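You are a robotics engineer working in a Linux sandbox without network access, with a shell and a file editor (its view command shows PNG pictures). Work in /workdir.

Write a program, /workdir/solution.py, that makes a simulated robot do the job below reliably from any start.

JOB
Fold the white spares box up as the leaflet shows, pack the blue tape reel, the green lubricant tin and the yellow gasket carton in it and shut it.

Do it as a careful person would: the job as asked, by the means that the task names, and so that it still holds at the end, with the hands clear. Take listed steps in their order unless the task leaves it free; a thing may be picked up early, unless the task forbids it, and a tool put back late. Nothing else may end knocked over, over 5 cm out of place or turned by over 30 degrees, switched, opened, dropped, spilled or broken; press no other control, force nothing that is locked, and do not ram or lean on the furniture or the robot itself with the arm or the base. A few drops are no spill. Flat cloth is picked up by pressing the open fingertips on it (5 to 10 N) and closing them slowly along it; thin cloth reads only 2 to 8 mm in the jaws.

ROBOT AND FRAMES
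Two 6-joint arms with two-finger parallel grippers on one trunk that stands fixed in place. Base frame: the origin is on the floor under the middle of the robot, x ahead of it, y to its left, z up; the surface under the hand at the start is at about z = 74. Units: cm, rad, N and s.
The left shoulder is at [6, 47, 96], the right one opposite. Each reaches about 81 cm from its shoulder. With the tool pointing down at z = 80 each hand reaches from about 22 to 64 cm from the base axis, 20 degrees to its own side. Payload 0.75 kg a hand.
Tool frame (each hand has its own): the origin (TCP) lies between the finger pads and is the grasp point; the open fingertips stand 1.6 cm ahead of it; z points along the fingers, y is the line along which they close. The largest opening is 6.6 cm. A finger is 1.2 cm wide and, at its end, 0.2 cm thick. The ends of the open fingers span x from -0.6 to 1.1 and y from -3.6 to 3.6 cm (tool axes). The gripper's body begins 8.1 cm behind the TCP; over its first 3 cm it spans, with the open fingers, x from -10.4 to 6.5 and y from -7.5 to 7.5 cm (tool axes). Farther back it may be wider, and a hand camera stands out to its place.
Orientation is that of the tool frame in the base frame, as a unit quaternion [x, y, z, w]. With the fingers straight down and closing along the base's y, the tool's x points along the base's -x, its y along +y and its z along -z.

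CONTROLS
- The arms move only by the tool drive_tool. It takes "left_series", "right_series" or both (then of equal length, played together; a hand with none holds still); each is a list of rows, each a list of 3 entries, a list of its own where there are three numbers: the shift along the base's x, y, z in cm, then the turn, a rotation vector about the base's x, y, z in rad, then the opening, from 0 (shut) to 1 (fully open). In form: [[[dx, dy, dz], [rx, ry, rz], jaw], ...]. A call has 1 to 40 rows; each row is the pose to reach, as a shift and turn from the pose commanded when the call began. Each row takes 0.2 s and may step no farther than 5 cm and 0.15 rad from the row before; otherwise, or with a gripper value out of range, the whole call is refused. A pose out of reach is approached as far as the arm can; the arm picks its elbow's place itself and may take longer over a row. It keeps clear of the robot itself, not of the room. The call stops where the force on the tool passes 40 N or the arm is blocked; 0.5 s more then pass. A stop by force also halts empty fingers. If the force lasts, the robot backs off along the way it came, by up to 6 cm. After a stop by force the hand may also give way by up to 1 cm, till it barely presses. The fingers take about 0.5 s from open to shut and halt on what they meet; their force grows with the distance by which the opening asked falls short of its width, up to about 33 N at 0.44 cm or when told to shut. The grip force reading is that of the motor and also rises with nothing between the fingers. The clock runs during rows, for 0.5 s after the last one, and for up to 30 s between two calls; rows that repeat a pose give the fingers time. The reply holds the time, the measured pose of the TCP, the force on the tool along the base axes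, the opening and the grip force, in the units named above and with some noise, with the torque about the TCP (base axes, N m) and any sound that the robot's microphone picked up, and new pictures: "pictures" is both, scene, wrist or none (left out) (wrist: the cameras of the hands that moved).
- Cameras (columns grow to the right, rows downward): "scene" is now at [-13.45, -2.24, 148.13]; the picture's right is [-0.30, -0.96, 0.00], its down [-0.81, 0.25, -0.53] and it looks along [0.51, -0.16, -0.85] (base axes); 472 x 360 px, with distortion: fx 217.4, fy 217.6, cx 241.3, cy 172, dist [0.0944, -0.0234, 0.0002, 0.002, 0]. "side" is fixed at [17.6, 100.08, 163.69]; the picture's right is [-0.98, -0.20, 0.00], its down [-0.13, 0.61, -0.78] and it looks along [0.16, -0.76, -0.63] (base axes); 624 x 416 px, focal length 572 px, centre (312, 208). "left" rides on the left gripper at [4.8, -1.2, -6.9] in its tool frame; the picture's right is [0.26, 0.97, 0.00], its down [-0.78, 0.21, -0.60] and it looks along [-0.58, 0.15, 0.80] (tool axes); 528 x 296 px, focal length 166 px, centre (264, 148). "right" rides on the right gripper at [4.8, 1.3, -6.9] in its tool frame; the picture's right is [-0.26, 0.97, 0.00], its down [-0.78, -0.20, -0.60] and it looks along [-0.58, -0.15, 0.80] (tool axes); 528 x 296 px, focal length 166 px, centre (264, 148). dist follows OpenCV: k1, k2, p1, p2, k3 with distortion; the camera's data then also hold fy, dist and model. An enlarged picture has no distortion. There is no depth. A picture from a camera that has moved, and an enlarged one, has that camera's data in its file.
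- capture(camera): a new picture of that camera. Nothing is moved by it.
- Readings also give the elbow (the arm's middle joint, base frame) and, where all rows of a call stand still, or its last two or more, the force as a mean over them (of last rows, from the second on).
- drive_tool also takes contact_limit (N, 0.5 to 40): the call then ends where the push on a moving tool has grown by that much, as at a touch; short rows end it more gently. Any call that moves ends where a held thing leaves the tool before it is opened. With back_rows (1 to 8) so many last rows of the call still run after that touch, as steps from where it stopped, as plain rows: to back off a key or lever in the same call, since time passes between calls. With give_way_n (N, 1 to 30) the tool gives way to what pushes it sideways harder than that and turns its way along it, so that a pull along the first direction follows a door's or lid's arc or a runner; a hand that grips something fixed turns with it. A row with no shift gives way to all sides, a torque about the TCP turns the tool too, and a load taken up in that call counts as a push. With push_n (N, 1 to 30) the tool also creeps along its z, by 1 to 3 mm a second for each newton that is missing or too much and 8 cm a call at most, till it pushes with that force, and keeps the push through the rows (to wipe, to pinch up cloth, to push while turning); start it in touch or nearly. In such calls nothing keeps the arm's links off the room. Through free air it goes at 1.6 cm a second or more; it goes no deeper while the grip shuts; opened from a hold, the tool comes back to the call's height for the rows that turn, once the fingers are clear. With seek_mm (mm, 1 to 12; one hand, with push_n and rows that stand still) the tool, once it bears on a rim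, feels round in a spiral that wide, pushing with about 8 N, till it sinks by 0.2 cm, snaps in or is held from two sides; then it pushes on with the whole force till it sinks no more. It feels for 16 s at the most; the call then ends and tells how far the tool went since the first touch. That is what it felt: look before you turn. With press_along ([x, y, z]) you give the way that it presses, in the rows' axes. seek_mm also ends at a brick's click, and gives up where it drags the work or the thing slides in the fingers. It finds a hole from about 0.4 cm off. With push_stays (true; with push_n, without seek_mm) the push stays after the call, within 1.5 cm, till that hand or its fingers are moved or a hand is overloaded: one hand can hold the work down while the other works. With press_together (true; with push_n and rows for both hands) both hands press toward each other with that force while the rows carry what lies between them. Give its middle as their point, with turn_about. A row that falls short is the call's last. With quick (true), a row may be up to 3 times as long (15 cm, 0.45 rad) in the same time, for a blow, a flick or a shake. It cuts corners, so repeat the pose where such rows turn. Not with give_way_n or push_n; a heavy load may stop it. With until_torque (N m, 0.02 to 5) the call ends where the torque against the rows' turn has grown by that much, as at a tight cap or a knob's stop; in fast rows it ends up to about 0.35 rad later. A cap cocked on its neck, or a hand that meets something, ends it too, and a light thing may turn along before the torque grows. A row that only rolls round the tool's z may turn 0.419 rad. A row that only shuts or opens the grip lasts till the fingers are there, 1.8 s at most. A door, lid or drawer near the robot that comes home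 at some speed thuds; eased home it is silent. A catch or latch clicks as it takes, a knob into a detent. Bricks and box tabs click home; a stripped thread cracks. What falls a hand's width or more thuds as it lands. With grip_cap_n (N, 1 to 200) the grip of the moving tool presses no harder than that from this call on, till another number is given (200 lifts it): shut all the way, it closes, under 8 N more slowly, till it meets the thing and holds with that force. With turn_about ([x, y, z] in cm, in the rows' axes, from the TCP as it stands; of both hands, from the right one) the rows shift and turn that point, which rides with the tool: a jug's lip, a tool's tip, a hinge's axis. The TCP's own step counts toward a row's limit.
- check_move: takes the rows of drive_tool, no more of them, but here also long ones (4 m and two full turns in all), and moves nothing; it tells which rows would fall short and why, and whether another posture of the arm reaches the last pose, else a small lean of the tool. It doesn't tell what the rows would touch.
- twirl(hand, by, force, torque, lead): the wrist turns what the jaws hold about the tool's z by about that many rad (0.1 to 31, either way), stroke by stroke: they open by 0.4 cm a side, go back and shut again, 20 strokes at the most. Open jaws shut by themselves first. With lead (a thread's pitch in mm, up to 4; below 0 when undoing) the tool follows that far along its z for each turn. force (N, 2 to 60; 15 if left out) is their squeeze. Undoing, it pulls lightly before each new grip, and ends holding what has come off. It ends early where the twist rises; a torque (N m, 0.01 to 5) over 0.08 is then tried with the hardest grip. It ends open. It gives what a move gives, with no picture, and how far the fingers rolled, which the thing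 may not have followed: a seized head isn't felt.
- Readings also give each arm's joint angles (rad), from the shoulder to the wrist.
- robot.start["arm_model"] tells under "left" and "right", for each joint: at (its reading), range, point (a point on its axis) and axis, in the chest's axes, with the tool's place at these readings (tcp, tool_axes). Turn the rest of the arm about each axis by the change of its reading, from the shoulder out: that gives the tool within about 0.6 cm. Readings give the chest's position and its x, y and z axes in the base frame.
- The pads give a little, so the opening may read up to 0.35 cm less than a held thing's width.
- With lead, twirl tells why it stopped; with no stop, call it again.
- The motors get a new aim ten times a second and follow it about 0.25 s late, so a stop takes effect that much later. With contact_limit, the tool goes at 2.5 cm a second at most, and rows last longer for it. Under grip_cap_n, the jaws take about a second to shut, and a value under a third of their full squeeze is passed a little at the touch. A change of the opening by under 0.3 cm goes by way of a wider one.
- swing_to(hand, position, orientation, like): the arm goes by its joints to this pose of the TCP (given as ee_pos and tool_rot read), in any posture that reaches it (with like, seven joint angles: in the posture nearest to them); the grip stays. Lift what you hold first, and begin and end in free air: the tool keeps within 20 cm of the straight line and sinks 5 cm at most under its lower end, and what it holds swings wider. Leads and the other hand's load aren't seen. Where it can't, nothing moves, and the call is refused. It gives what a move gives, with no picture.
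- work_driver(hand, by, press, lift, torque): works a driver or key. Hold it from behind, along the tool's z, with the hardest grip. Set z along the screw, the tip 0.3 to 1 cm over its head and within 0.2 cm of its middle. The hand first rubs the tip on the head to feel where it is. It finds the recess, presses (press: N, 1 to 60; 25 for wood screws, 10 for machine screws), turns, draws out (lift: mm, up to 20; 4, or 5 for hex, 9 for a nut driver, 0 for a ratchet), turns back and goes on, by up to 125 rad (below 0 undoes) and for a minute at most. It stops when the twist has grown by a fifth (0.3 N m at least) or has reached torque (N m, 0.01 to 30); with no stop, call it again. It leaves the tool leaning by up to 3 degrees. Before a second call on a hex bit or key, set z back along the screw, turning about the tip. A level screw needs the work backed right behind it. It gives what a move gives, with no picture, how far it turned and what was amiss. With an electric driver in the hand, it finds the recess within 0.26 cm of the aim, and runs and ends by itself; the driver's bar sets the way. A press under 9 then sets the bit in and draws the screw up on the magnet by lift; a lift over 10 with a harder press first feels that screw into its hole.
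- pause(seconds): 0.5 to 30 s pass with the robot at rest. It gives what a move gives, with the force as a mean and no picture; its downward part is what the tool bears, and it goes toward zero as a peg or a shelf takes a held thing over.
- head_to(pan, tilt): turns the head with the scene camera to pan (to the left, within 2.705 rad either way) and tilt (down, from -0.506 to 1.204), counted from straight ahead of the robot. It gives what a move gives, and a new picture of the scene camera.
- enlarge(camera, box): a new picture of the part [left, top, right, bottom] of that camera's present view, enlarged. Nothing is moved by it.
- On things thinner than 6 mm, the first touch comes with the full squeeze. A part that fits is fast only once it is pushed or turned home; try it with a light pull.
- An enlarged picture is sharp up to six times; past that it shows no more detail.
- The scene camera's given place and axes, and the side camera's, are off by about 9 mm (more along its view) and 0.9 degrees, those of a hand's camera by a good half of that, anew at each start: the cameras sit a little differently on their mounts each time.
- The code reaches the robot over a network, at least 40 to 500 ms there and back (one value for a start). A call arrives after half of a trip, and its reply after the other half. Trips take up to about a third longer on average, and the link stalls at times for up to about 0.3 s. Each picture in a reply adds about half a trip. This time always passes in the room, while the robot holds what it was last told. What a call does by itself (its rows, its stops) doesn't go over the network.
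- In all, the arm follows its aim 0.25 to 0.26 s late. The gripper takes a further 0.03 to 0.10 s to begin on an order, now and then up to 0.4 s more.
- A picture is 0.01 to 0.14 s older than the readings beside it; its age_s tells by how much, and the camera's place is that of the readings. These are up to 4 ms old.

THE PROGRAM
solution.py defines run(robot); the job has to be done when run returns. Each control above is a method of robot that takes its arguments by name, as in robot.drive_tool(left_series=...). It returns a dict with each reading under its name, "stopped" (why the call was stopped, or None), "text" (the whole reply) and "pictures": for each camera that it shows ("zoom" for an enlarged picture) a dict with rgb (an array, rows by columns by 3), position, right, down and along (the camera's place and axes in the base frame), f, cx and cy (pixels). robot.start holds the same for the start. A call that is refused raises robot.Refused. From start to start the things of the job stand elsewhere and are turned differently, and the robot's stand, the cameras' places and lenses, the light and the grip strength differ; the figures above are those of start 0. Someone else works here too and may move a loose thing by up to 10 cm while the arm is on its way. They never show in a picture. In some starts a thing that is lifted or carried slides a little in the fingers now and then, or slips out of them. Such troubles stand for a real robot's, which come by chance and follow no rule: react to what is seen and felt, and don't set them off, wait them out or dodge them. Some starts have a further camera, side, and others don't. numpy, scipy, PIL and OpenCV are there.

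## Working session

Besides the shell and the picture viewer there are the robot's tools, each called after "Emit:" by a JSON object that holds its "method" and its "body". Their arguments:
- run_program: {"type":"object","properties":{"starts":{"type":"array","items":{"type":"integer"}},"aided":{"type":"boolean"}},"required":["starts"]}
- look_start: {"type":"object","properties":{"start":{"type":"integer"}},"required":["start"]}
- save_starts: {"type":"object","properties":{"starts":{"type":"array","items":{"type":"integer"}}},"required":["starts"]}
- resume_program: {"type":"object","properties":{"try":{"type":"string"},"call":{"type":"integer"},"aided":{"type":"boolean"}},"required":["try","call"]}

Start 0 reads:
time: 0.0
left_ee_pos: [38.2, 16.89, 97.72]
left_tool_rot: [0.001, 1.0, 0.008, -0.009]
left_wrist_force: [-0.3, 0.1, 0.1]
left_ft_torque: [0.0, 0.0, -0.04]
left_gripper_width: 6.64
left_finger_force: 0.2
left_joint angles: [0.752, 0.314, 0.0, 1.422, 0.002, 1.428, 0.749]
left_elbow: [16.57, 36.75, 122.61]
right_ee_pos: [37.01, -19.24, 102.48]
right_tool_rot: [-0.001, 1.0, -0.007, -0.009]
right_wrist_force: [-0.9, 0.0, 0.3]
right_ft_torque: [0.04, 0.02, -0.02]
right_gripper_width: 6.6
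right_finger_force: 0.2
right_joint angles: [0.73, 0.213, 0.0, 1.414, 0.0, 1.539, 0.726]
right_elbow: [14.97, -38.8, 123.82]
chest position: [0.0, 0.01, 95.99]
chest axes: [[1.0, -0.0002, 0.0], [0.0002, 1.0, 0.0], [0.0, 0.0, 1.0]]
head pan, tilt: [-0.3, 1.009]
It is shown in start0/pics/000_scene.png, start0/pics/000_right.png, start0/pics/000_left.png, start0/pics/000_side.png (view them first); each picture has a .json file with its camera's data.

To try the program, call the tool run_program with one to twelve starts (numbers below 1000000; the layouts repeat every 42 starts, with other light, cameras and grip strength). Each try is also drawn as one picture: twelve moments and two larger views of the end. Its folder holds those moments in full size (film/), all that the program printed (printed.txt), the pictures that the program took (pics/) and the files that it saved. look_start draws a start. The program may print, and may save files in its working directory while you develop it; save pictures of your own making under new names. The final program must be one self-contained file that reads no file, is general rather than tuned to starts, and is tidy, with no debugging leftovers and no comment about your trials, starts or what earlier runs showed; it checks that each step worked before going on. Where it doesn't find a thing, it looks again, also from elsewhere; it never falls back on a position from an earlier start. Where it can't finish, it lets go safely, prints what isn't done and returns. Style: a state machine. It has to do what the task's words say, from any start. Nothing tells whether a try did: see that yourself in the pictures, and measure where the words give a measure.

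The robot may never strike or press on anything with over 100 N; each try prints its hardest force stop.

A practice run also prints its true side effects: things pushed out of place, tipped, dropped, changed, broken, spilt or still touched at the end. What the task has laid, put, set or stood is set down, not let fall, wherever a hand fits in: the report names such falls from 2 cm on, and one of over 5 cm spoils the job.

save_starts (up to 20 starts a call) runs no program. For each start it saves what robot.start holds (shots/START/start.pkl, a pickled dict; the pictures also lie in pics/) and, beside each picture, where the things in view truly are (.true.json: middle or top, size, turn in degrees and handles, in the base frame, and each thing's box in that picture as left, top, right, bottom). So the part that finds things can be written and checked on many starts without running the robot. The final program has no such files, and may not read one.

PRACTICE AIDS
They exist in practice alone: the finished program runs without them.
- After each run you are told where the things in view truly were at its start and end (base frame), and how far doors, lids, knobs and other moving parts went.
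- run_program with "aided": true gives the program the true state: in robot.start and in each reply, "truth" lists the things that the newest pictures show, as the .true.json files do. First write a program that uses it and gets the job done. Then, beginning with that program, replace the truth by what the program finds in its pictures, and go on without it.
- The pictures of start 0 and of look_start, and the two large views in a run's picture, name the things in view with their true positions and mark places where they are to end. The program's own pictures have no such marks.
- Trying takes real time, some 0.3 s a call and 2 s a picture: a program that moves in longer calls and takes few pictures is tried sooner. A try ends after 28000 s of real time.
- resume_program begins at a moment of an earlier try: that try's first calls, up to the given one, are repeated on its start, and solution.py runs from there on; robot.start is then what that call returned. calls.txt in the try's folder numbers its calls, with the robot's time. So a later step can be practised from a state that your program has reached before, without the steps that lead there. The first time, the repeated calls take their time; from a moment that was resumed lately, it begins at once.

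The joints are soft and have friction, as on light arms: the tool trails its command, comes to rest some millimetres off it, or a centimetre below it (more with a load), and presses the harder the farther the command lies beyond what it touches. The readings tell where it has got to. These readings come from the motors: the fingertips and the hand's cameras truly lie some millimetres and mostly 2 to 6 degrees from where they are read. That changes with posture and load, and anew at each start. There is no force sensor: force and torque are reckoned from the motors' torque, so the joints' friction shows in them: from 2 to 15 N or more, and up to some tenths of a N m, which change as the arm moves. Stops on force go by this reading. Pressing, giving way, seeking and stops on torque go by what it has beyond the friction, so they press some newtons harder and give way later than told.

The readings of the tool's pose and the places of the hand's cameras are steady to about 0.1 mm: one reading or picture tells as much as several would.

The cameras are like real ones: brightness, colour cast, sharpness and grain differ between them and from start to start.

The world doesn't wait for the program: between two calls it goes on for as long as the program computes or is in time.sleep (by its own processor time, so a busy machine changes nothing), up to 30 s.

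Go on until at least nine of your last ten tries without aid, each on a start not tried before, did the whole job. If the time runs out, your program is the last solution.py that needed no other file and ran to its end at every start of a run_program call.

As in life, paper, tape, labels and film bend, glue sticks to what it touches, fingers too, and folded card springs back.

```bash
cd /workdir; ls -laR . | head -60; cat start0/pics/*.json; nproc; free -g; python3 -V
```

```text
.:
total 16
drwxr-xr-x  4 agent agent 4096 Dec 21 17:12 .
drwxr-xr-x 22 root  root  4096 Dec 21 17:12 ..
drwxr-xr-x  2 agent agent 4096 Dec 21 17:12 pics
drwxr-xr-x  3 agent agent 4096 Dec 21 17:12 start0

./pics:
total 8
drwxr-xr-x 2 agent agent 4096 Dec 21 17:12 .
drwxr-xr-x 4 agent agent 4096 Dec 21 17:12 ..

./start0:
total 12
drwxr-xr-x 3 agent agent 4096 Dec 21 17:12 .
drwxr-xr-x 4 agent agent 4096 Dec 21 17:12 ..
drwxr-xr-x 2 agent agent 4096 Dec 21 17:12 pics

./start0/pics:
total 1132
drwxr-xr-x 2 agent agent   4096 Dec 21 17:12 .
drwxr-xr-x 3 agent agent   4096 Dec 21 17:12 ..
-rw-r--r-- 1 agent agent    195 Jan  1  1970 000_left.json
-rw-r--r-- 1 agent agent 223130 Jan  1  1970 000_left.png
-rw-r--r-- 1 agent agent    195 Jan  1  1970 000_right.json
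-rw-r--r-- 1 agent agent 234452 Jan  1  1970 000_right.png
-rw-r--r-- 1 agent agent    274 Jan  1  1970 000_scene.json
-rw-r--r-- 1 agent agent 256628 Jan  1  1970 000_scene.png
-rw-r--r-- 1 agent agent    196 Jan  1  1970 000_side.json
-rw-r--r-- 1 agent agent 411873 Jan  1  1970 000_side.png
{"position": [33.5, 15.55, 104.72], "right": [-0.2553, 0.9667, 0.0183], "down": [0.7855, 0.1964, 0.5868], "along": [0.5636, 0.1643, -0.8095], "f": 165.5, "cx": 264.0, "cy": 148.0, "age_s": 0.045}{"position": [32.4, -17.9, 109.45], "right": [0.251, 0.9678, -0.0185], "down": [0.7863, -0.1928, 0.587], "along": [0.5645, -0.1619, -0.8094], "f": 165.5, "cx": 264.0, "cy": 148.0, "age_s": 0.027}{"position": [-13.45, -2.24, 148.13], "right": [-0.296, -0.9552, 0.0], "down": [-0.8083, 0.2505, -0.5328], "along": [0.5089, -0.1577, -0.8462], "f": 217.4, "cx": 241.3, "cy": 172.0, "fy": 217.6, "dist": [0.0944, -0.0234, 0.0002, 0.002, 0], "model": "radial", "age_s": 0.033}{"position": [17.6, 100.08, 163.69], "right": [-0.9791, -0.2036, 0.0], "down": [-0.1273, 0.6122, -0.7804], "along": [0.1589, -0.764, -0.6253], "f": 571.5, "cx": 312.0, "cy": 208.0, "age_s": 0.049}2
               total        used        free      shared  buff/cache   available
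Mem:               3           0           3           0           0           3
Swap:              0           0           0
Python 3.13.15
```

View /workdir/start0/pics/000_scene.png

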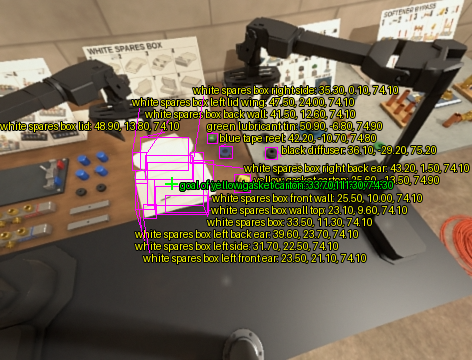

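View /workdir/start0/pics/000_right.png

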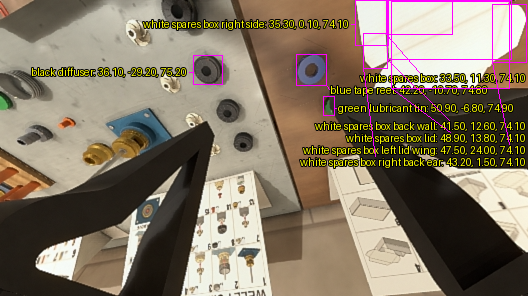

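View /workdir/start0/pics/000_left.png

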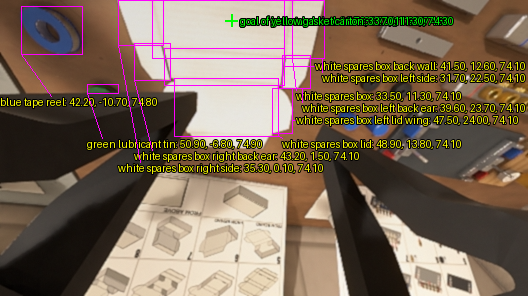

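View /workdir/start0/pics/000_side.png

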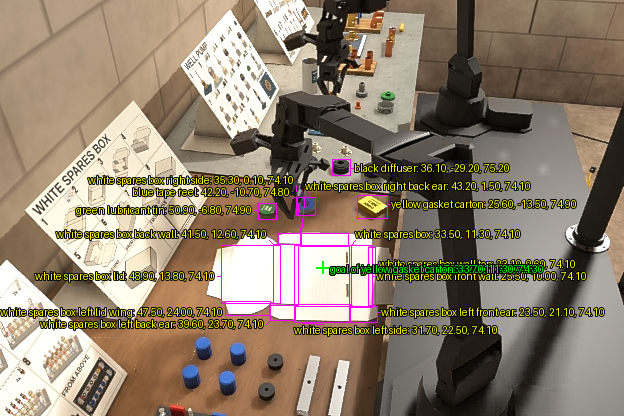

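Emit:
{"method": "save_starts", "body": {"starts": [0,1,2,3,4,5,6,7,8,9,10,11,12,13,14,15,16,17,18,19]}}

```text
shots/0: start.pkl, pics/000_scene.true.json, pics/000_right.true.json, pics/000_left.true.json, pics/000_side.true.json
shots/1: start.pkl, pics/000_scene.true.json, pics/000_right.true.json, pics/000_left.true.json, pics/000_side.true.json
shots/2: start.pkl, pics/000_scene.true.json, pics/000_right.true.json, pics/000_left.true.json, pics/000_side.true.json
shots/3: start.pkl, pics/000_scene.true.json, pics/000_right.true.json, pics/000_left.true.json, pics/000_side.true.json
shots/4: start.pkl, pics/000_scene.true.json, pics/000_right.true.json, pics/000_left.true.json, pics/000_side.true.json
shots/5: start.pkl, pics/000_scene.true.json, pics/000_right.true.json, pics/000_left.true.json, pics/000_side.true.json
shots/6: start.pkl, pics/000_scene.true.json, pics/000_right.true.json, pics/000_left.true.json, pics/000_side.true.json
shots/7: start.pkl, pics/000_scene.true.json, pics/000_right.true.json, pics/000_left.true.json, pics/000_side.true.json
shots/8: start.pkl, pics/000_scene.true.json, pics/000_right.true.json, pics/000_left.true.json, pics/000_side.true.json
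shots/9: start.pkl, pics/000_scene.true.json, pics/000_right.true.json, pics/000_left.true.json, pics/000_side.true.json
shots/10: start.pkl, pics/000_scene.true.json, pics/000_right.true.json, pics/000_left.true.json, pics/000_side.true.json
shots/11: start.pkl, pics/000_scene.true.json, pics/000_right.true.json, pics/000_left.true.json, pics/000_side.true.json
shots/12: start.pkl, pics/000_scene.true.json, pics/000_right.true.json, pics/000_left.true.json, pics/000_side.true.json
shots/13: start.pkl, pics/000_scene.true.json, pics/000_right.true.json, pics/000_left.true.json, pics/000_side.true.json
shots/14: start.pkl, pics/000_scene.true.json, pics/000_right.true.json, pics/000_left.true.json, pics/000_side.true.json
shots/15: start.pkl, pics/000_scene.true.json, pics/000_right.true.json, pics/000_left.true.json, pics/000_side.true.json
shots/16: start.pkl, pics/000_scene.true.json, pics/000_right.true.json, pics/000_left.true.json, pics/000_side.true.json
shots/17: start.pkl, pics/000_scene.true.json, pics/000_right.true.json, pics/000_left.true.json, pics/000_side.true.json
shots/18: start.pkl, pics/000_scene.true.json, pics/000_right.true.json, pics/000_left.true.json, pics/000_side.true.json
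shots/19: start.pkl, pics/000_scene.true.json, pics/000_right.true.json, pics/000_left.true.json, pics/000_side.true.json
```

```bash
cd /workdir; ls -R shots | head -40; cat shots/0/pics/*scene*.true.json
```

```text
shots:
0
1
10
11
12
13
14
15
16
17
18
19
2
3
4
5
6
7
8
9

shots/0:
pics
start.pkl

shots/0/pics:
000_left.json
000_left.png
000_left.true.json
000_right.json
000_right.png
000_right.true.json
000_scene.json
000_scene.png
000_scene.true.json
000_side.json
000_side.png
000_side.true.json

{"time_s": 0.0, "things": [{"name": "white spares box", "centre": [33.5, 11.3, 74.1], "size": [18.3, 11.8, 0.3], "yaw": -81.0, "tilt": 0, "foot_top_z": [74.0, 74.3], "box": [147, 162, 203, 205]}, {"name": "blue tape reel", "centre": [42.2, -10.7, 74.8], "size": [5.0, 5.0, 1.6], "yaw": -2.0, "tilt": 0, "foot_top_z": [74.0, 75.6], "box": [219, 146, 232, 158]}, {"name": "white spares box inside", "top": [33.7, 11.3, 74.3], "size": [15.6, 8.1], "yaw": -81.0}, {"name": "green lubricant tin", "centre": [50.9, -6.8, 74.9], "size": [4.4, 4.4, 1.7], "yaw": -97.0, "tilt": 0, "foot_top_z": [74.0, 75.7], "box": [207, 133, 217, 143]}, {"name": "yellow gasket carton", "centre": [25.6, -13.5, 74.9], "size": [6.2, 4.2, 1.8], "yaw": 143.0, "tilt": 0, "foot_top_z": [74.0, 75.8], "box": [234, 174, 250, 192]}, {"name": "white spares box back wall", "centre": [41.5, 12.6, 74.1], "moves": "turns", "axis": [0.16, -0.99, 0.0], "pivot": [39.3, 12.3, 74.1], "now": -0.0, "shut_open": [90.0, 0.0], "box": [145, 155, 192, 179]}, {"name": "white spares box left back ear", "centre": [39.6, 23.7, 74.1], "handles": [[41.5, 23.2, 74.1]], "moves": "turns", "axis": [0.16, -0.99, 0.0], "pivot": [37.2, 23.4, 74.1], "now": 0.0, "shut_open": [90.0, 0.0], "box": [135, 170, 147, 183]}, {"name": "white spares box left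 side", "centre": [31.7, 22.5, 74.1], "moves": "turns", "axis": [0.99, 0.16, 0.0], "pivot": [32.0, 20.3, 74.1], "now": 0.0, "shut_open": [90.0, 0.0], "box": [135, 179, 154, 209]}, {"name": "white spares box lid", "centre": [48.9, 13.8, 74.1], "moves": "turns", "axis": [0.16, -0.99, 0.0], "pivot": [43.6, 13.0, 74.1], "now": -0.0, "shut_open": [90.0, 0.0], "box": [140, 137, 188, 170]}, {"name": "white spares box left lid wing", "centre": [47.5, 24.0, 74.1], "handles": [[48.3, 25.3, 74.1]], "moves": "turns", "axis": [0.99, 0.16, 0.0], "pivot": [47.5, 22.4, 74.1], "now": 0.0, "shut_open": [90.0, 0.0], "box": [132, 152, 146, 170]}, {"name": "white spares box front wall", "centre": [25.5, 10.0, 74.1], "moves": "turns", "axis": [-0.16, 0.99, 0.0], "pivot": [27.7, 10.3, 74.1], "now": -0.0, "shut_open": [90.0, 0.0], "box": [155, 186, 208, 214]}, {"name": "white spares box left front ear", "centre": [23.5, 21.1, 74.1], "handles": [[21.6, 19.9, 74.1]], "moves": "turns", "axis": [-0.16, 0.99, 0.0], "pivot": [26.2, 21.6, 74.1], "now": -0.0, "shut_open": [90.0, 0.0], "box": [143, 204, 156, 218]}, {"name": "white spares box right back ear", "centre": [43.2, 1.5, 74.1], "handles": [[45.0, 2.2, 74.1]], "moves": "turns", "axis": [0.16, -0.99, 0.0], "pivot": [40.8, 1.0, 74.1], "now": 0.0, "shut_open": [90.0, 0.0], "box": [190, 152, 203, 163]}, {"name": "white spares box wall top", "centre": [23.1, 9.6, 74.1], "moves": "turns", "axis": [-0.16, 0.99, 0.0], "pivot": [23.4, 9.6, 74.1], "now": -0.0, "shut_open": [90.0, 0.0], "box": [165, 195, 207, 212]}, {"name": "white spares box right side", "centre": [35.3, 0.1, 74.1], "moves": "turns", "axis": [-0.99, -0.16, 0.0], "pivot": [35.0, 2.3, 74.1], "now": 0.0, "shut_open": [90.0, 0.0], "box": [193, 160, 213, 185]}, {"name": "black diffuser", "centre":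 [36.1, -29.2, 75.2], "size": [4.7, 4.7, 2.4], "yaw": -90.0, "tilt": 0, "foot_top_z": [74.0, 76.4], "box": [265, 147, 277, 159]}]}
```

```bash
cd /workdir; cat > /tmp/a.py <<'E'
import json,glob,pickle
for s in [0]:
    seen={}
    for f in glob.glob(f'shots/{s}/pics/*.true.json'):
        for t in json.load(open(f))['things']:
            t.pop('box',None); seen[t['name']]=t
    for t in seen.values(): print(t)
d=pickle.load(open('shots/0/start.pkl','rb'))
for k,v in d.items():
    if k!='pictures': print(k,':',v)
for s in range(20):
    seen={}
    for f in glob.glob(f'shots/{s}/pics/*.true.json'):
        for t in json.load(open(f))['things']:
            seen[t['name']]=t
    print(s,[(n,t.get('centre'),t.get('size'),t.get('yaw')) for n,t in seen.items() if 'size' in t and 'inside' not in n])
E
python3 /tmp/a.py
cat > /tmp/m.py <<'E'
from PIL import Image
ims=[Image.open(f'/workdir/shots/{s}/pics/000_scene.png') for s in range(12)]
W,H=ims[0].size
o=Image.new('RGB',(W*4,H*3))
for i,m in enumerate(ims): o.paste(m,((i%4)*W,(i//4)*H))
o.save('/tmp/m.png')
E
python3 /tmp/m.py
```

```text
{'name': 'white spares box', 'centre': [33.5, 11.3, 74.1], 'size': [18.3, 11.8, 0.3], 'yaw': -81.0, 'tilt': 0, 'foot_top_z': [74.0, 74.3]}
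{'name': 'blue tape reel', 'centre': [42.2, -10.7, 74.8], 'size': [5.0, 5.0, 1.6], 'yaw': -2.0, 'tilt': 0, 'foot_top_z': [74.0, 75.6]}
{'name': 'white spares box inside', 'top': [33.7, 11.3, 74.3], 'size': [15.6, 8.1], 'yaw': -81.0}
{'name': 'green lubricant tin', 'centre': [50.9, -6.8, 74.9], 'size': [4.4, 4.4, 1.7], 'yaw': -97.0, 'tilt': 0, 'foot_top_z': [74.0, 75.7]}
{'name': 'yellow gasket carton', 'centre': [25.6, -13.5, 74.9], 'size': [6.2, 4.2, 1.8], 'yaw': 143.0, 'tilt': 0, 'foot_top_z': [74.0, 75.8]}
{'name': 'white spares box back wall', 'centre': [41.5, 12.6, 74.1], 'moves': 'turns', 'axis': [0.16, -0.99, 0.0], 'pivot': [39.3, 12.3, 74.1], 'now': -0.0, 'shut_open': [90.0, 0.0]}
{'name': 'white spares box left back ear', 'centre': [39.6, 23.7, 74.1], 'handles': [[41.5, 23.2, 74.1]], 'moves': 'turns', 'axis': [0.16, -0.99, 0.0], 'pivot': [37.2, 23.4, 74.1], 'now': 0.0, 'shut_open': [90.0, 0.0]}
{'name': 'white spares box left side', 'centre': [31.7, 22.5, 74.1], 'moves': 'turns', 'axis': [0.99, 0.16, 0.0], 'pivot': [32.0, 20.3, 74.1], 'now': 0.0, 'shut_open': [90.0, 0.0]}
{'name': 'white spares box lid', 'centre': [48.9, 13.8, 74.1], 'moves': 'turns', 'axis': [0.16, -0.99, 0.0], 'pivot': [43.6, 13.0, 74.1], 'now': -0.0, 'shut_open': [90.0, 0.0]}
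{'name': 'white spares box left lid wing', 'centre': [47.5, 24.0, 74.1], 'handles': [[48.3, 25.3, 74.1]], 'moves': 'turns', 'axis': [0.99, 0.16, 0.0], 'pivot': [47.5, 22.4, 74.1], 'now': 0.0, 'shut_open': [90.0, 0.0]}
{'name': 'white spares box front wall', 'centre': [25.5, 10.0, 74.1], 'moves': 'turns', 'axis': [-0.16, 0.99, 0.0], 'pivot': [27.7, 10.3, 74.1], 'now': -0.0, 'shut_open': [90.0, 0.0]}
{'name': 'white spares box left front ear', 'centre': [23.5, 21.1, 74.1], 'handles': [[21.6, 19.9, 74.1]], 'moves': 'turns', 'axis': [-0.16, 0.99, 0.0], 'pivot': [26.2, 21.6, 74.1], 'now': -0.0, 'shut_open': [90.0, 0.0]}
{'name': 'white spares box right back ear', 'centre': [43.2, 1.5, 74.1], 'handles': [[45.0, 2.2, 74.1]], 'moves': 'turns', 'axis': [0.16, -0.99, 0.0], 'pivot': [40.8, 1.0, 74.1], 'now': 0.0, 'shut_open': [90.0, 0.0]}
{'name': 'white spares box wall top', 'centre': [23.1, 9.6, 74.1], 'moves': 'turns', 'axis': [-0.16, 0.99, 0.0], 'pivot': [23.4, 9.6, 74.1], 'now': -0.0, 'shut_open': [90.0, 0.0]}
{'name': 'white spares box right side', 'centre': [35.3, 0.1, 74.1], 'moves': 'turns', 'axis': [-0.99, -0.16, 0.0], 'pivot': [35.0, 2.3, 74.1], 'now': 0.0, 'shut_open': [90.0, 0.0]}
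{'name': 'black diffuser', 'centre': [36.1, -29.2, 75.2], 'size': [4.7, 4.7, 2.4], 'yaw': -90.0, 'tilt': 0, 'foot_top_z': [74.0, 76.4]}
stopped : None
text : time: 0.0
left_ee_pos: [38.2, 16.89, 97.72]
left_tool_rot: [0.001, 1.0, 0.008, -0.009]
left_wrist_force: [-0.3, 0.1, 0.1]
left_ft_torque: [0.0, 0.0, -0.04]
left_gripper_width: 6.64
left_finger_force: 0.2
left_joint angles: [0.752, 0.314, 0.0, 1.422, 0.002, 1.428, 0.749]
left_elbow: [16.57, 36.75, 122.61]
right_ee_pos: [37.01, -19.24, 102.48]
right_tool_rot: [-0.001, 1.0, -0.007, -0.009]
right_wrist_force: [-0.9, 0.0, 0.3]
right_ft_torque: [0.04, 0.02, -0.02]
right_gripper_width: 6.6
right_finger_force: 0.2
right_joint angles: [0.73, 0.213, 0.0, 1.414, 0.0, 1.539, 0.726]
right_elbow: [14.97, -38.8, 123.82]
chest position: [0.0, 0.01, 95.99]
chest axes: [[1.0, -0.0002, 0.0], [0.0002, 1.0, 0.0], [0.0, 0.0, 1.0]]
head pan, tilt: [-0.3, 1.009]
time : 0.0
left_ee_pos : [38.2, 16.89, 97.72]
left_tool_rot : [0.001, 1.0, 0.008, -0.009]
left_wrist_force : [-0.3, 0.1, 0.1]
left_ft_torque : [0.0, 0.0, -0.04]
left_gripper_width : 6.64
left_finger_force : 0.2
left_joint angles : [0.752, 0.314, 0.0, 1.422, 0.002, 1.428, 0.749]
left_elbow : [16.57, 36.75, 122.61]
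right_ee_pos : [37.01, -19.24, 102.48]
right_tool_rot : [-0.001, 1.0, -0.007, -0.009]
right_wrist_force : [-0.9, 0.0, 0.3]
right_ft_torque : [0.04, 0.02, -0.02]
right_gripper_width : 6.6
right_finger_force : 0.2
right_joint angles : [0.73, 0.213, 0.0, 1.414, 0.0, 1.539, 0.726]
right_elbow : [14.97, -38.8, 123.82]
chest position : [0.0, 0.01, 95.99]
chest axes : [[1.0, -0.0002, 0.0], [0.0002, 1.0, 0.0], [0.0, 0.0, 1.0]]
head pan, tilt : [-0.3, 1.009]
arm_model : {'left': {'at': [0.75171, 0.31451, 0.0, 1.42314, 0.00105, 1.42698, 0.7484], 'range': [[-3.05433, 3.05433], [-1.81514, 1.22173], [0.0, 0.0], [0.03491, 3.10669], [-3.05433, 3.05433], [-1.8326, 2.19911], [-3.05433, 3.05433]], 'point': [[6.0, 47.0, -4.81], [6.0, 47.0, 0.0], [6.0, 47.0, 0.0], [16.92, 36.79, 26.69], [31.33, 23.33, 23.36], [38.53, 16.59, 21.7], [38.34, 16.75, 11.23]], 'axis': [[0.0, 0.0, -1.0], [0.6829, 0.7305, 0.0], [0.0, 0.0, 0.0], [0.6829, 0.7305, 0.0], [-0.7204, 0.6734, 0.1662], [0.6828, 0.7306, -0.0011], [0.0177, -0.015, 0.9997]], 'slides': [False, False, False, False, False, False, False], 'tcp': [38.18, 16.89, 1.73], 'tool_axes': [[-0.9999, 0.0023, 0.0169], [0.0025, 0.9999, 0.015], [-0.0169, 0.015, -0.9997]]}, 'right': {'at': [0.72937, 0.21223, 0.0, 1.41302, 0.00087, 1.53903, 0.72571], 'range': [[-3.05433, 3.05433], [-1.81514, 1.22173], [0.0, 0.0], [0.03491, 3.10669], [-3.05433, 3.05433], [-1.8326, 2.19911], [-3.05433, 3.05433]], 'point': [[6.0, -47.0, -4.8], [6.0, -47.0, 0.0], [6.0, -47.0, 0.0], [15.05, -38.91, 28.07], [29.94, -25.6, 26.98], [37.39, -18.95, 26.44], [37.2, -19.1, 15.97]], 'axis': [[0.0, 0.0, 1.0], [-0.6664, 0.7456, 0.0], [0.0, 0.0, 0.0], [-0.6664, 0.7456, 0.0], [0.7445, 0.6654, -0.0544], [-0.6664, 0.7456, 0.0008], [-0.0174, -0.0145, -0.9997]], 'slides': [False, False, False, False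, False, False, False], 'tcp': [37.05, -19.24, 6.47], 'tool_axes': [[-0.9999, -0.0028, 0.0167], [-0.003, 0.9999, -0.0144], [-0.0167, -0.0145, -0.9998]]}}
0 [('white spares box', [33.5, 11.3, 74.1], [18.3, 11.8, 0.3], -81.0), ('blue tape reel', [42.2, -10.7, 74.8], [5.0, 5.0, 1.6], -2.0), ('green lubricant tin', [50.9, -6.8, 74.9], [4.4, 4.4, 1.7], -97.0), ('yellow gasket carton', [25.6, -13.5, 74.9], [6.2, 4.2, 1.8], 143.0), ('black diffuser', [36.1, -29.2, 75.2], [4.7, 4.7, 2.4], -90.0)]
1 [('white spares box', [36.8, 10.7, 74.1], [18.3, 11.8, 0.3], -86.0), ('blue tape reel', [36.2, -11.1, 74.8], [5.0, 5.0, 1.6], 43.0), ('green lubricant tin', [50.0, -6.0, 74.9], [4.4, 4.4, 1.7], 155.0), ('yellow gasket carton', [58.4, -14.0, 74.9], [6.2, 4.2, 1.8], 104.0), ('black diffuser', [36.1, -29.2, 75.2], [4.7, 4.7, 2.4], -90.0), ('black thumb knob', [37.8, 36.8, 74.9], [2.9, 2.9, 1.9], -90.0)]
2 [('white spares box', [27.7, 19.2, 74.1], [18.3, 11.8, 0.3], -116.0), ('blue tape reel', [26.0, -0.3, 74.8], [5.0, 5.0, 1.6], -98.0), ('green lubricant tin', [54.5, -3.4, 74.9], [4.4, 4.4, 1.7], -78.0), ('yellow gasket carton', [38.0, -4.3, 74.9], [6.2, 4.2, 1.8], -177.0), ('black diffuser', [39.9, -19.2, 75.2], [4.7, 4.7, 2.4], -90.0), ('blue valve cap', [46.8, 46.8, 75.7], [2.8, 2.8, 3.5], -90.0), ('black thumb knob', [32.8, 46.8, 74.9], [2.9, 2.9, 1.9], -90.0)]
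3 [('white spares box', [32.8, 17.7, 74.1], [18.3, 11.8, 0.3], -125.0), ('blue tape reel', [57.0, -2.9, 74.8], [5.0, 5.0, 1.6], -54.0), ('green lubricant tin', [48.5, -11.7, 74.9], [4.4, 4.4, 1.7], 4.0), ('yellow gasket carton', [31.1, -4.1, 74.9], [6.2, 4.2, 1.8], -154.0), ('black diffuser', [27.3, -24.2, 75.2], [4.7, 4.7, 2.4], -90.0)]
4 [('white spares box', [29.5, 11.8, 74.1], [18.3, 11.8, 0.3], -97.0), ('blue tape reel', [31.5, -9.0, 74.8], [5.0, 5.0, 1.6], -10.0), ('green lubricant tin', [57.7, -8.7, 74.9], [4.4, 4.4, 1.7], -110.0), ('yellow gasket carton', [41.9, -13.3, 74.9], [6.2, 4.2, 1.8], 103.0), ('black thumb knob', [37.8, 36.8, 74.9], [2.9, 2.9, 1.9], -90.0), ('blue valve cap', [45.0, 36.8, 75.7], [2.8, 2.8, 3.5], -90.0)]
5 [('white spares box', [33.5, 28.4, 74.1], [18.3, 11.8, 0.3], -73.0), ('blue tape reel', [50.4, 8.7, 74.8], [5.0, 5.0, 1.6], 58.0), ('green lubricant tin', [39.1, 7.2, 74.9], [4.4, 4.4, 1.7], 12.0), ('yellow gasket carton', [32.6, -0.7, 74.9], [6.2, 4.2, 1.8], -38.0), ('black diffuser', [39.9, -14.2, 75.2], [4.7, 4.7, 2.4], -90.0), ('blue valve cap', [40.0, 51.8, 75.7], [2.8, 2.8, 3.5], -90.0)]
6 [('white spares box', [34.8, 11.9, 74.1], [18.3, 11.8, 0.3], -88.0), ('blue tape reel', [34.0, -9.1, 74.8], [5.0, 5.0, 1.6], 68.0), ('green lubricant tin', [56.8, -10.0, 74.9], [4.4, 4.4, 1.7], -111.0), ('yellow gasket carton', [47.5, -4.2, 74.9], [6.2, 4.2, 1.8], 52.0)]
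7 [('white spares box', [30.2, 13.8, 74.1], [18.3, 11.8, 0.3], -122.0), ('blue tape reel', [42.0, -11.7, 74.8], [5.0, 5.0, 1.6], 124.0), ('green lubricant tin', [25.3, -5.9, 74.9], [4.4, 4.4, 1.7], 156.0), ('yellow gasket carton', [50.6, -8.3, 74.9], [6.2, 4.2, 1.8], -125.0)]
8 [('white spares box', [35.8, 15.3, 74.1], [18.3, 11.8, 0.3], -66.0), ('blue tape reel', [23.2, 0.0, 74.8], [5.0, 5.0, 1.6], 8.0), ('green lubricant tin', [37.1, -2.3, 74.9], [4.4, 4.4, 1.7], -39.0), ('yellow gasket carton', [45.6, -9.4, 74.9], [6.2, 4.2, 1.8], 132.0), ('black diffuser', [22.3, -24.2, 75.2], [4.7, 4.7, 2.4], -90.0), ('cream impeller', [48.7, -33.0, 75.0], [3.6, 3.6, 2.0], -39.0)]
9 [('white spares box', [26.7, 20.2, 74.1], [18.3, 11.8, 0.3], -79.0), ('blue tape reel', [31.4, -0.1, 74.8], [5.0, 5.0, 1.6], 138.0), ('green lubricant tin', [50.3, 8.0, 74.9], [4.4, 4.4, 1.7], -45.0), ('yellow gasket carton', [42.4, 0.0, 74.9], [6.2, 4.2, 1.8], 90.0), ('black diffuser', [48.7, -19.2, 75.2], [4.7, 4.7, 2.4], -90.0), ('blue valve cap', [40.0, 46.8, 75.7], [2.8, 2.8, 3.5], -90.0)]
10 [('white spares box', [44.9, 10.3, 74.1], [18.3, 11.8, 0.3], 3.0), ('blue tape reel', [32.3, -7.4, 74.8], [5.0, 5.0, 1.6], -166.0), ('green lubricant tin', [44.9, -12.2, 74.9], [4.4, 4.4, 1.7], -114.0), ('yellow gasket carton', [62.5, -13.3, 74.9], [6.2, 4.2, 1.8], -23.0), ('black diffuser', [44.9, -29.2, 75.2], [4.7, 4.7, 2.4], -90.0)]
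11 [('white spares box', [31.6, 15.2, 74.1], [18.3, 11.8, 0.3], -51.0), ('blue tape reel', [37.3, -7.3, 74.8], [5.0, 5.0, 1.6], -149.0), ('green lubricant tin', [54.7, 4.9, 74.9], [4.4, 4.4, 1.7], 111.0), ('yellow gasket carton', [50.3, -3.8, 74.9], [6.2, 4.2, 1.8], -81.0), ('blue valve cap', [45.0, 41.8, 75.7], [2.8, 2.8, 3.5], -90.0), ('black thumb knob', [37.8, 41.8, 74.9], [2.9, 2.9, 1.9], -90.0)]
12 [('white spares box', [26.9, 3.9, 74.1], [18.3, 11.8, 0.3], -87.0), ('blue tape reel', [57.2, -16.6, 74.8], [5.0, 5.0, 1.6], 87.0), ('green lubricant tin', [55.4, -8.2, 74.9], [4.4, 4.4, 1.7], -151.0), ('yellow gasket carton', [35.8, -13.2, 74.9], [6.2, 4.2, 1.8], -71.0), ('black diffuser', [53.7, -29.2, 75.2], [4.7, 4.7, 2.4], -90.0)]
13 [('white spares box', [32.1, 16.6, 74.1], [18.3, 11.8, 0.3], -111.0), ('blue tape reel', [24.4, -3.4, 74.8], [5.0, 5.0, 1.6], -88.0), ('green lubricant tin', [41.9, -6.0, 74.9], [4.4, 4.4, 1.7], 123.0), ('yellow gasket carton', [51.9, -3.2, 74.9], [6.2, 4.2, 1.8], -156.0), ('black diffuser', [48.7, -24.2, 75.2], [4.7, 4.7, 2.4], -90.0)]
14 [('white spares box', [37.3, 14.4, 74.1], [18.3, 11.8, 0.3], -86.0), ('blue tape reel', [27.9, -6.5, 74.8], [5.0, 5.0, 1.6], -1.0), ('green lubricant tin', [47.1, -12.4, 74.9], [4.4, 4.4, 1.7], 70.0), ('yellow gasket carton', [35.9, -15.6, 74.9], [6.2, 4.2, 1.8], -101.0), ('black diffuser', [27.3, -29.2, 75.2], [4.7, 4.7, 2.4], -90.0)]
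15 [('white spares box', [37.0, 12.8, 74.1], [18.3, 11.8, 0.3], -72.0), ('blue tape reel', [35.0, -10.5, 74.8], [5.0, 5.0, 1.6], -43.0), ('green lubricant tin', [54.0, -10.6, 74.9], [4.4, 4.4, 1.7], 123.0), ('yellow gasket carton', [26.2, -7.1, 74.9], [6.2, 4.2, 1.8], 110.0), ('black diffuser', [44.9, -29.2, 75.2], [4.7, 4.7, 2.4], -90.0)]
16 [('white spares box', [30.3, 27.7, 74.1], [18.3, 11.8, 0.3], -81.0), ('blue tape reel', [27.8, 4.7, 74.8], [5.0, 5.0, 1.6], -117.0), ('green lubricant tin', [56.5, 4.7, 74.9], [4.4, 4.4, 1.7], 93.0), ('yellow gasket carton', [39.1, 8.1, 74.9], [6.2, 4.2, 1.8], -109.0), ('black diffuser', [53.7, -14.2, 75.2], [4.7, 4.7, 2.4], -90.0), ('cream impeller', [27.3, -23.0, 75.0], [3.6, 3.6, 2.0], -90.0)]
17 [('white spares box', [34.8, 28.6, 74.1], [18.3, 11.8, 0.3], -71.0), ('blue tape reel', [37.3, 4.7, 74.8], [5.0, 5.0, 1.6], -58.0), ('green lubricant tin', [47.2, 11.3, 74.9], [4.4, 4.4, 1.7], -28.0), ('yellow gasket carton', [57.6, 8.9, 74.9], [6.2, 4.2, 1.8], -164.0), ('black thumb knob', [37.8, 58.2, 74.9], [2.9, 2.9, 1.9], -90.0), ('blue valve cap', [45.0, 58.2, 75.7], [2.8, 2.8, 3.5], -90.0), ('black diffuser', [27.3, -14.2, 75.2], [4.7, 4.7, 2.4], -90.0), ('clamp bridge', [30.8, 55.0, 74.7], [2.0, 11.6, 1.5], 0.0)]
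18 [('white spares box', [23.6, 16.1, 74.1], [18.3, 11.8, 0.3], -76.0), ('blue tape reel', [36.5, -0.1, 74.8], [5.0, 5.0, 1.6], -78.0), ('green lubricant tin', [50.9, 5.4, 74.9], [4.4, 4.4, 1.7], 4.0), ('yellow gasket carton', [45.3, -2.3, 74.9], [6.2, 4.2, 1.8], 170.0), ('blue valve cap', [40.0, 53.2, 75.7], [2.8, 2.8, 3.5], -90.0), ('black thumb knob', [32.8, 53.2, 74.9], [2.9, 2.9, 1.9], -90.0), ('black diffuser', [31.1, -19.2, 75.2], [4.7, 4.7, 2.4], -90.0)]
19 [('white spares box', [37.6, 15.1, 74.1], [18.3, 11.8, 0.3], -96.0), ('blue tape reel', [34.3, -8.6, 74.8], [5.0, 5.0, 1.6], 19.0), ('green lubricant tin', [55.9, -4.4, 74.9], [4.4, 4.4, 1.7], 64.0), ('yellow gasket carton', [45.2, -10.5, 74.9], [6.2, 4.2, 1.8], 121.0)]
```

View /tmp/m.png

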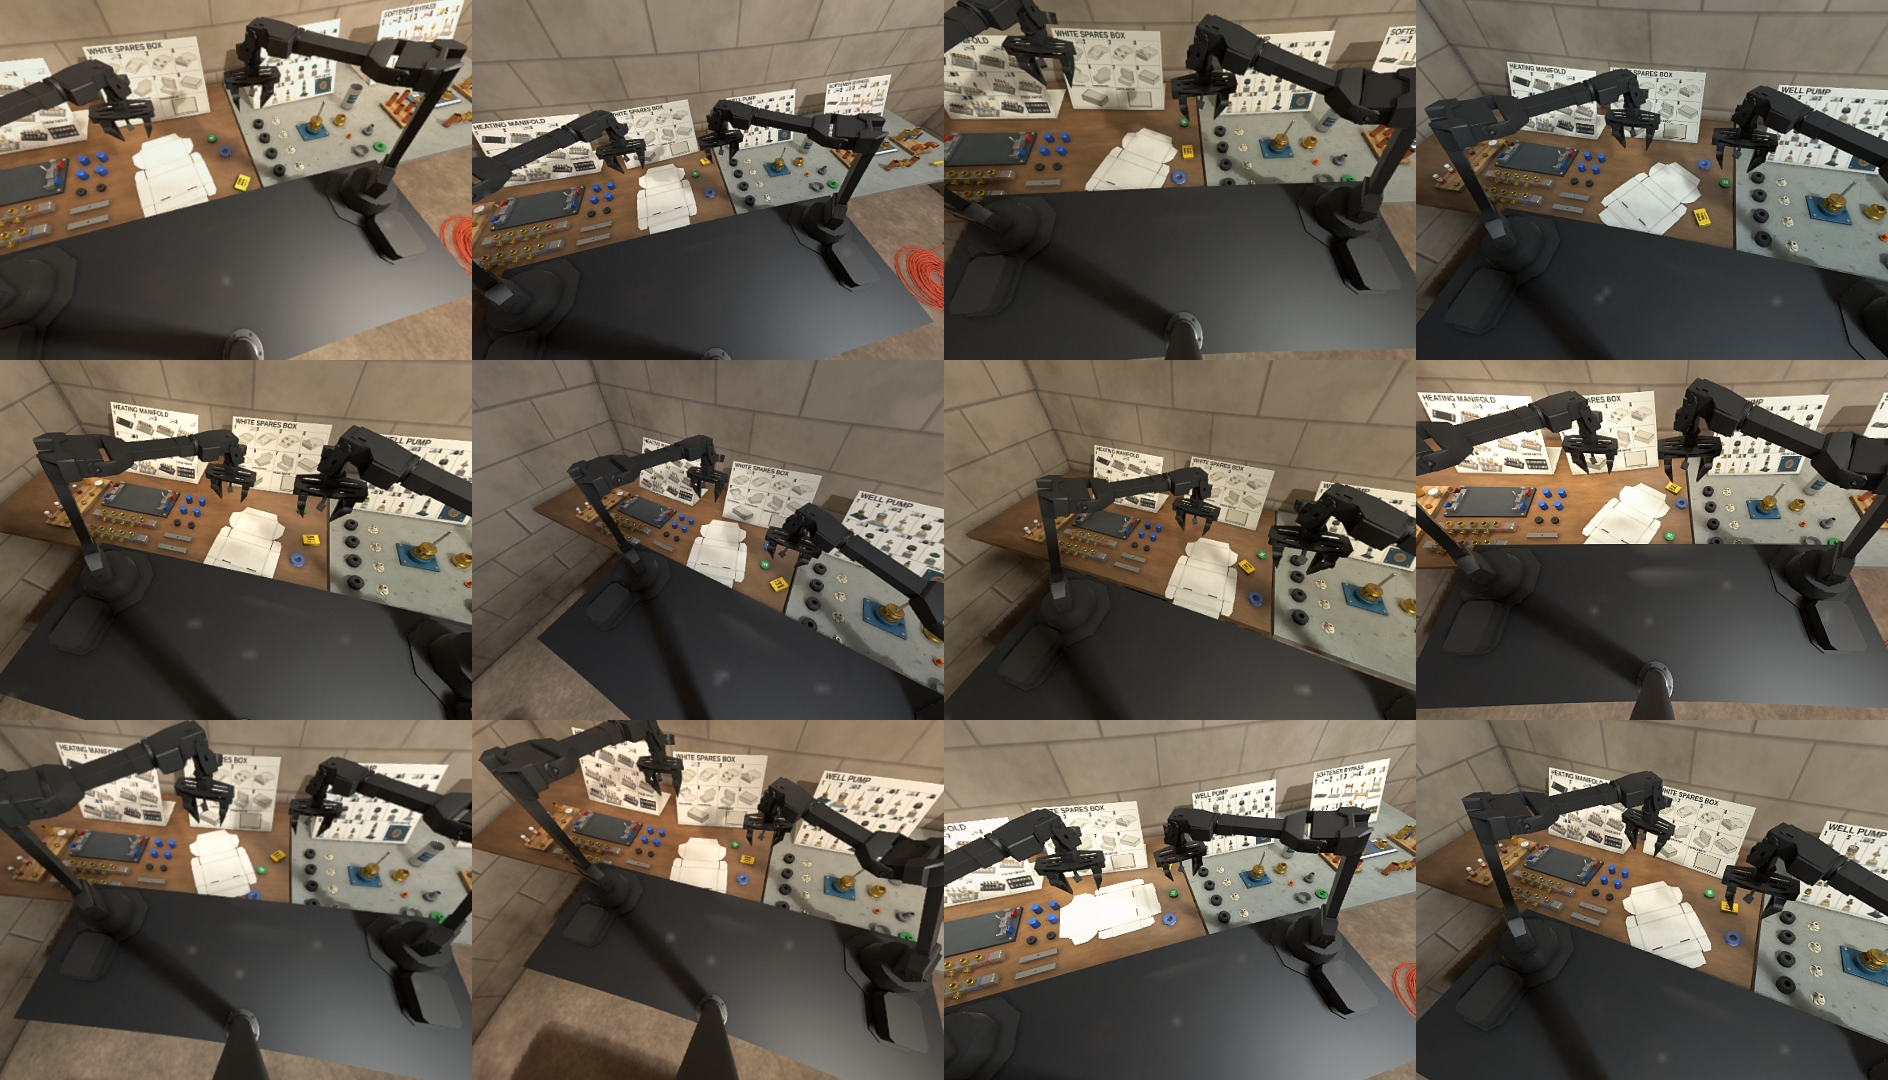

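Emit:
{"method": "save_starts", "body": {"starts": [20,21,22,23,24,25,26,27,28,29,30,31,32,33,34,35,36,37,38,39]}}

```text
shots/20: start.pkl, pics/000_scene.true.json, pics/000_right.true.json, pics/000_left.true.json, pics/000_side.true.json
shots/21: start.pkl, pics/000_scene.true.json, pics/000_right.true.json, pics/000_left.true.json, pics/000_side.true.json
shots/22: start.pkl, pics/000_scene.true.json, pics/000_right.true.json, pics/000_left.true.json, pics/000_side.true.json
shots/23: start.pkl, pics/000_scene.true.json, pics/000_right.true.json, pics/000_left.true.json, pics/000_side.true.json
shots/24: start.pkl, pics/000_scene.true.json, pics/000_right.true.json, pics/000_left.true.json, pics/000_side.true.json
shots/25: start.pkl, pics/000_scene.true.json, pics/000_right.true.json, pics/000_left.true.json, pics/000_side.true.json
shots/26: start.pkl, pics/000_scene.true.json, pics/000_right.true.json, pics/000_left.true.json, pics/000_side.true.json
shots/27: start.pkl, pics/000_scene.true.json, pics/000_right.true.json, pics/000_left.true.json, pics/000_side.true.json
shots/28: start.pkl, pics/000_scene.true.json, pics/000_right.true.json, pics/000_left.true.json, pics/000_side.true.json
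shots/29: start.pkl, pics/000_scene.true.json, pics/000_right.true.json, pics/000_left.true.json, pics/000_side.true.json
shots/30: start.pkl, pics/000_scene.true.json, pics/000_right.true.json, pics/000_left.true.json, pics/000_side.true.json
shots/31: start.pkl, pics/000_scene.true.json, pics/000_right.true.json, pics/000_left.true.json, pics/000_side.true.json
shots/32: start.pkl, pics/000_scene.true.json, pics/000_right.true.json, pics/000_left.true.json, pics/000_side.true.json
shots/33: start.pkl, pics/000_scene.true.json, pics/000_right.true.json, pics/000_left.true.json, pics/000_side.true.json
shots/34: start.pkl, pics/000_scene.true.json, pics/000_right.true.json, pics/000_left.true.json, pics/000_side.true.json
shots/35: start.pkl, pics/000_scene.true.json, pics/000_right.true.json, pics/000_left.true.json, pics/000_side.true.json
shots/36: start.pkl, pics/000_scene.true.json, pics/000_right.true.json, pics/000_left.true.json, pics/000_side.true.json
shots/37: start.pkl, pics/000_scene.true.json, pics/000_right.true.json, pics/000_left.true.json, pics/000_side.true.json
shots/38: start.pkl, pics/000_scene.true.json, pics/000_right.true.json, pics/000_left.true.json, pics/000_side.true.json
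shots/39: start.pkl, pics/000_scene.true.json, pics/000_right.true.json, pics/000_left.true.json, pics/000_side.true.json
```

Emit:
{"method": "save_starts", "body": {"starts": [40,41,42,43,44,52]}}

```text
shots/40: start.pkl, pics/000_scene.true.json, pics/000_right.true.json, pics/000_left.true.json, pics/000_side.true.json
shots/41: start.pkl, pics/000_scene.true.json, pics/000_right.true.json, pics/000_left.true.json, pics/000_side.true.json
shots/42: start.pkl, pics/000_scene.true.json, pics/000_right.true.json, pics/000_left.true.json, pics/000_side.true.json
shots/43: start.pkl, pics/000_scene.true.json, pics/000_right.true.json, pics/000_left.true.json, pics/000_side.true.json
shots/44: start.pkl, pics/000_scene.true.json, pics/000_right.true.json, pics/000_left.true.json, pics/000_side.true.json
shots/52: start.pkl, pics/000_scene.true.json, pics/000_right.true.json, pics/000_left.true.json, pics/000_side.true.json
```

```bash
cd /workdir; cat > solution.py <<'E'
import numpy as np
from PIL import Image
def run(robot):
    r=robot.drive_tool(left_series=[[[-2*i,3*i,2*i],[0,0,0],1] for i in range(1,7)], right_series=[[[-2*i,-3*i,1*i],[0,0,0],1] for i in range(1,7)],pictures='scene')
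    print(r['text'])
    r=robot.head_to(pan=0.2,tilt=0.85)
    print(r['text'])
    for b in [[170,90,310,190],[170,90,240,140],[240,90,310,140],[170,135,240,190],[240,135,310,190],[170,180,300,290]]:
        r=robot.enlarge(camera='scene',box=b)
        print(r['text'], r['pictures']['zoom']['rgb'].shape)
E
```

```text
(no output)
```

Emit:
{"method": "run_program", "body": {"starts": [0], "aided": true}}

```text
start 0: the program ran to its end; ended at 4 s after 8 calls; force stops 0; side effects: none; picture: runs/004_start0/film.png
truly, at the start (base frame, cm): white spares box middle [33.5, 11.3, 74.1], turned -81.0 degrees; blue tape reel middle [42.2, -10.7, 74.8], turned -2.0 degrees; white spares box inside top [33.7, 11.3, 74.3], turned -81.0 degrees; green lubricant tin middle [50.9, -6.8, 74.9], turned -97.0 degrees; yellow gasket carton middle [25.6, -13.5, 74.9], turned 143.0 degrees; white spares box back wall middle [41.5, 12.6, 74.1], turned to -0.0 degrees (shut 90.0, open 0.0); white spares box left back ear middle [39.6, 23.7, 74.1], turned to 0.0 degrees (shut 90.0, open 0.0); white spares box left side middle [31.7, 22.5, 74.1], turned to 0.0 degrees (shut 90.0, open 0.0); white spares box lid middle [48.9, 13.8, 74.1], turned to -0.0 degrees (shut 90.0, open 0.0); white spares box left lid wing middle [47.5, 24.0, 74.1], turned to 0.0 degrees (shut 90.0, open 0.0); white spares box front wall middle [25.5, 10.0, 74.1], turned to -0.0 degrees (shut 90.0, open 0.0); white spares box left front ear middle [23.5, 21.1, 74.1], turned to -0.0 degrees (shut 90.0, open 0.0); white spares box right back ear middle [43.2, 1.5, 74.1], turned to 0.0 degrees (shut 90.0, open 0.0); white spares box wall top middle [23.1, 9.6, 74.1], turned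 to -0.0 degrees (shut 90.0, open 0.0); white spares box right side middle [35.3, 0.1, 74.1], turned to 0.0 degrees (shut 90.0, open 0.0); black diffuser middle [36.1, -29.2, 75.2], turned -90.0 degrees
truly, at the end (base frame, cm): white spares box middle [33.5, 11.3, 74.1], turned -81.0 degrees; blue tape reel middle [42.2, -10.7, 74.8], turned -2.0 degrees; white spares box inside top [33.7, 11.3, 74.3], turned -81.0 degrees; green lubricant tin middle [50.9, -6.8, 74.9], turned -97.0 degrees; yellow gasket carton middle [25.6, -13.5, 74.9], turned 143.0 degrees; black diffuser middle [27.3, -29.2, 75.2], turned -90.0 degrees; cream impeller middle [27.3, -38.0, 75.0], turned -90.0 degrees; clamp bridge middle [25.3, 40.0, 74.7], turned 0.0 degrees; clamp bridge middle [30.8, 40.0, 74.7], turned 0.0 degrees; black diffuser middle [36.1, -29.2, 75.2], turned -90.0 degrees; cream impeller middle [36.1, -38.0, 75.0], turned -73.0 degrees; black thumb knob middle [37.8, 36.8, 74.9], turned -90.0 degrees; black thumb knob middle [37.8, 43.2, 74.9], turned -90.0 degrees; white spares box left side middle [31.7, 22.5, 74.1], turned to 0.0 degrees (shut 90.0, open 0.0); white spares box left front ear middle [23.5, 21.1, 74.1], turned to -0.0 degrees (shut 90.0, open 0.0); blue valve cap middle [45.0, 36.8, 75.7], turned -90.0 degrees
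truly, parts that move: white spares box back wall turns from 90 (shut) to 0 (open) degrees: -0 at the start, -0 to -0 on the way, -0 at the end; white spares box left back ear turns from 90 (shut) to 0 (open) degrees: 0 at the start, 0 to 0 on the way, 0 at the end; white spares box left side turns from 90 (shut) to 0 (open) degrees: 0 at the start, 0 to 0 on the way, 0 at the end; white spares box lid turns from 90 (shut) to 0 (open) degrees: -0 at the start, -0 to -0 on the way, -0 at the end; white spares box left lid wing turns from 90 (shut) to 0 (open) degrees: 0 at the start, 0 to 0 on the way, 0 at the end; white spares box front wall turns from 90 (shut) to 0 (open) degrees: -0 at the start, -0 to -0 on the way, -0 at the end; white spares box left front ear turns from 90 (shut) to 0 (open) degrees: -0 at the start, -0 to -0 on the way, -0 at the end; white spares box right back ear turns from 90 (shut) to 0 (open) degrees: 0 at the start, 0 to 0 on the way, 0 at the end
time: 1.9
left_ee_pos: [26.51, 34.53, 110.49]
left_tool_rot: [0.001, 1.0, 0.004, -0.006]
left_wrist_force: [2.3, -2.5, 2.3]
left_ft_torque: [0.02, -0.06, 0.09]
left_gripper_width: 6.64
left_finger_force: 0.1
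left_joint angles: [0.548, -0.372, 0.0, 1.798, 0.0, 1.731, 0.545]
left_elbow: [1.39, 49.83, 125.92]
right_ee_pos: [25.15, -37.02, 108.96]
right_tool_rot: [-0.001, 1.0, -0.003, -0.006]
right_wrist_force: [3.2, 2.6, 2.1]
right_ft_torque: [0.08, -0.05, -0.06]
right_gripper_width: 6.6
right_finger_force: 0.0
right_joint angles: [0.478, -0.459, 0.0, 1.916, 0.002, 1.698, 0.476]
right_elbow: [-1.18, -50.84, 125.55]
left joints allow a turn about the tool's z of: [3.491, -2.443]
right joints allow a turn about the tool's z of: [2.443, -3.491]
chest position: [0.0, 0.01, 95.99]
chest axes: [[1.0, 0.0, 0.0], [0.0, 1.0, 0.0], [0.0, 0.0, 1.0]]
head pan, tilt: [-0.3, 1.009]
time: 3.3
left_ee_pos: [26.49, 34.55, 110.47]
left_tool_rot: [0.001, 1.0, 0.005, -0.007]
left_wrist_force: [1.8, -2.6, 1.9]
left_ft_torque: [0.01, -0.1, 0.07]
left_gripper_width: 6.64
left_finger_force: 0.1
left_joint angles: [0.548, -0.372, 0.0, 1.798, 0.0, 1.731, 0.545]
left_elbow: [1.39, 49.83, 125.92]
right_ee_pos: [25.06, -37.06, 108.9]
right_tool_rot: [-0.002, 1.0, -0.003, -0.006]
right_wrist_force: [1.4, 2.2, 1.2]
right_ft_torque: [-0.01, -0.05, -0.08]
right_gripper_width: 6.6
right_finger_force: 0.1
right_joint angles: [0.478, -0.463, 0.0, 1.92, 0.002, 1.698, 0.475]
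right_elbow: [-1.32, -50.77, 125.44]
chest position: [0.0, 0.01, 95.99]
chest axes: [[1.0, 0.0, 0.0], [0.0, 1.0, 0.0], [0.0, 0.0, 1.0]]
head pan, tilt: [0.199, 0.85]
3.40 times; it has an f, cx and cy of its own (357, 472, 3)
6.80 times; it has an f, cx and cy of its own (357, 472, 3)
6.82 times; it has an f, cx and cy of its own (357, 472, 3)
6.51 times; it has an f, cx and cy of its own (357, 472, 3)
6.51 times; it has an f, cx and cy of its own (357, 472, 3)
3.33 times; it has an f, cx and cy of its own (357, 472, 3)
```

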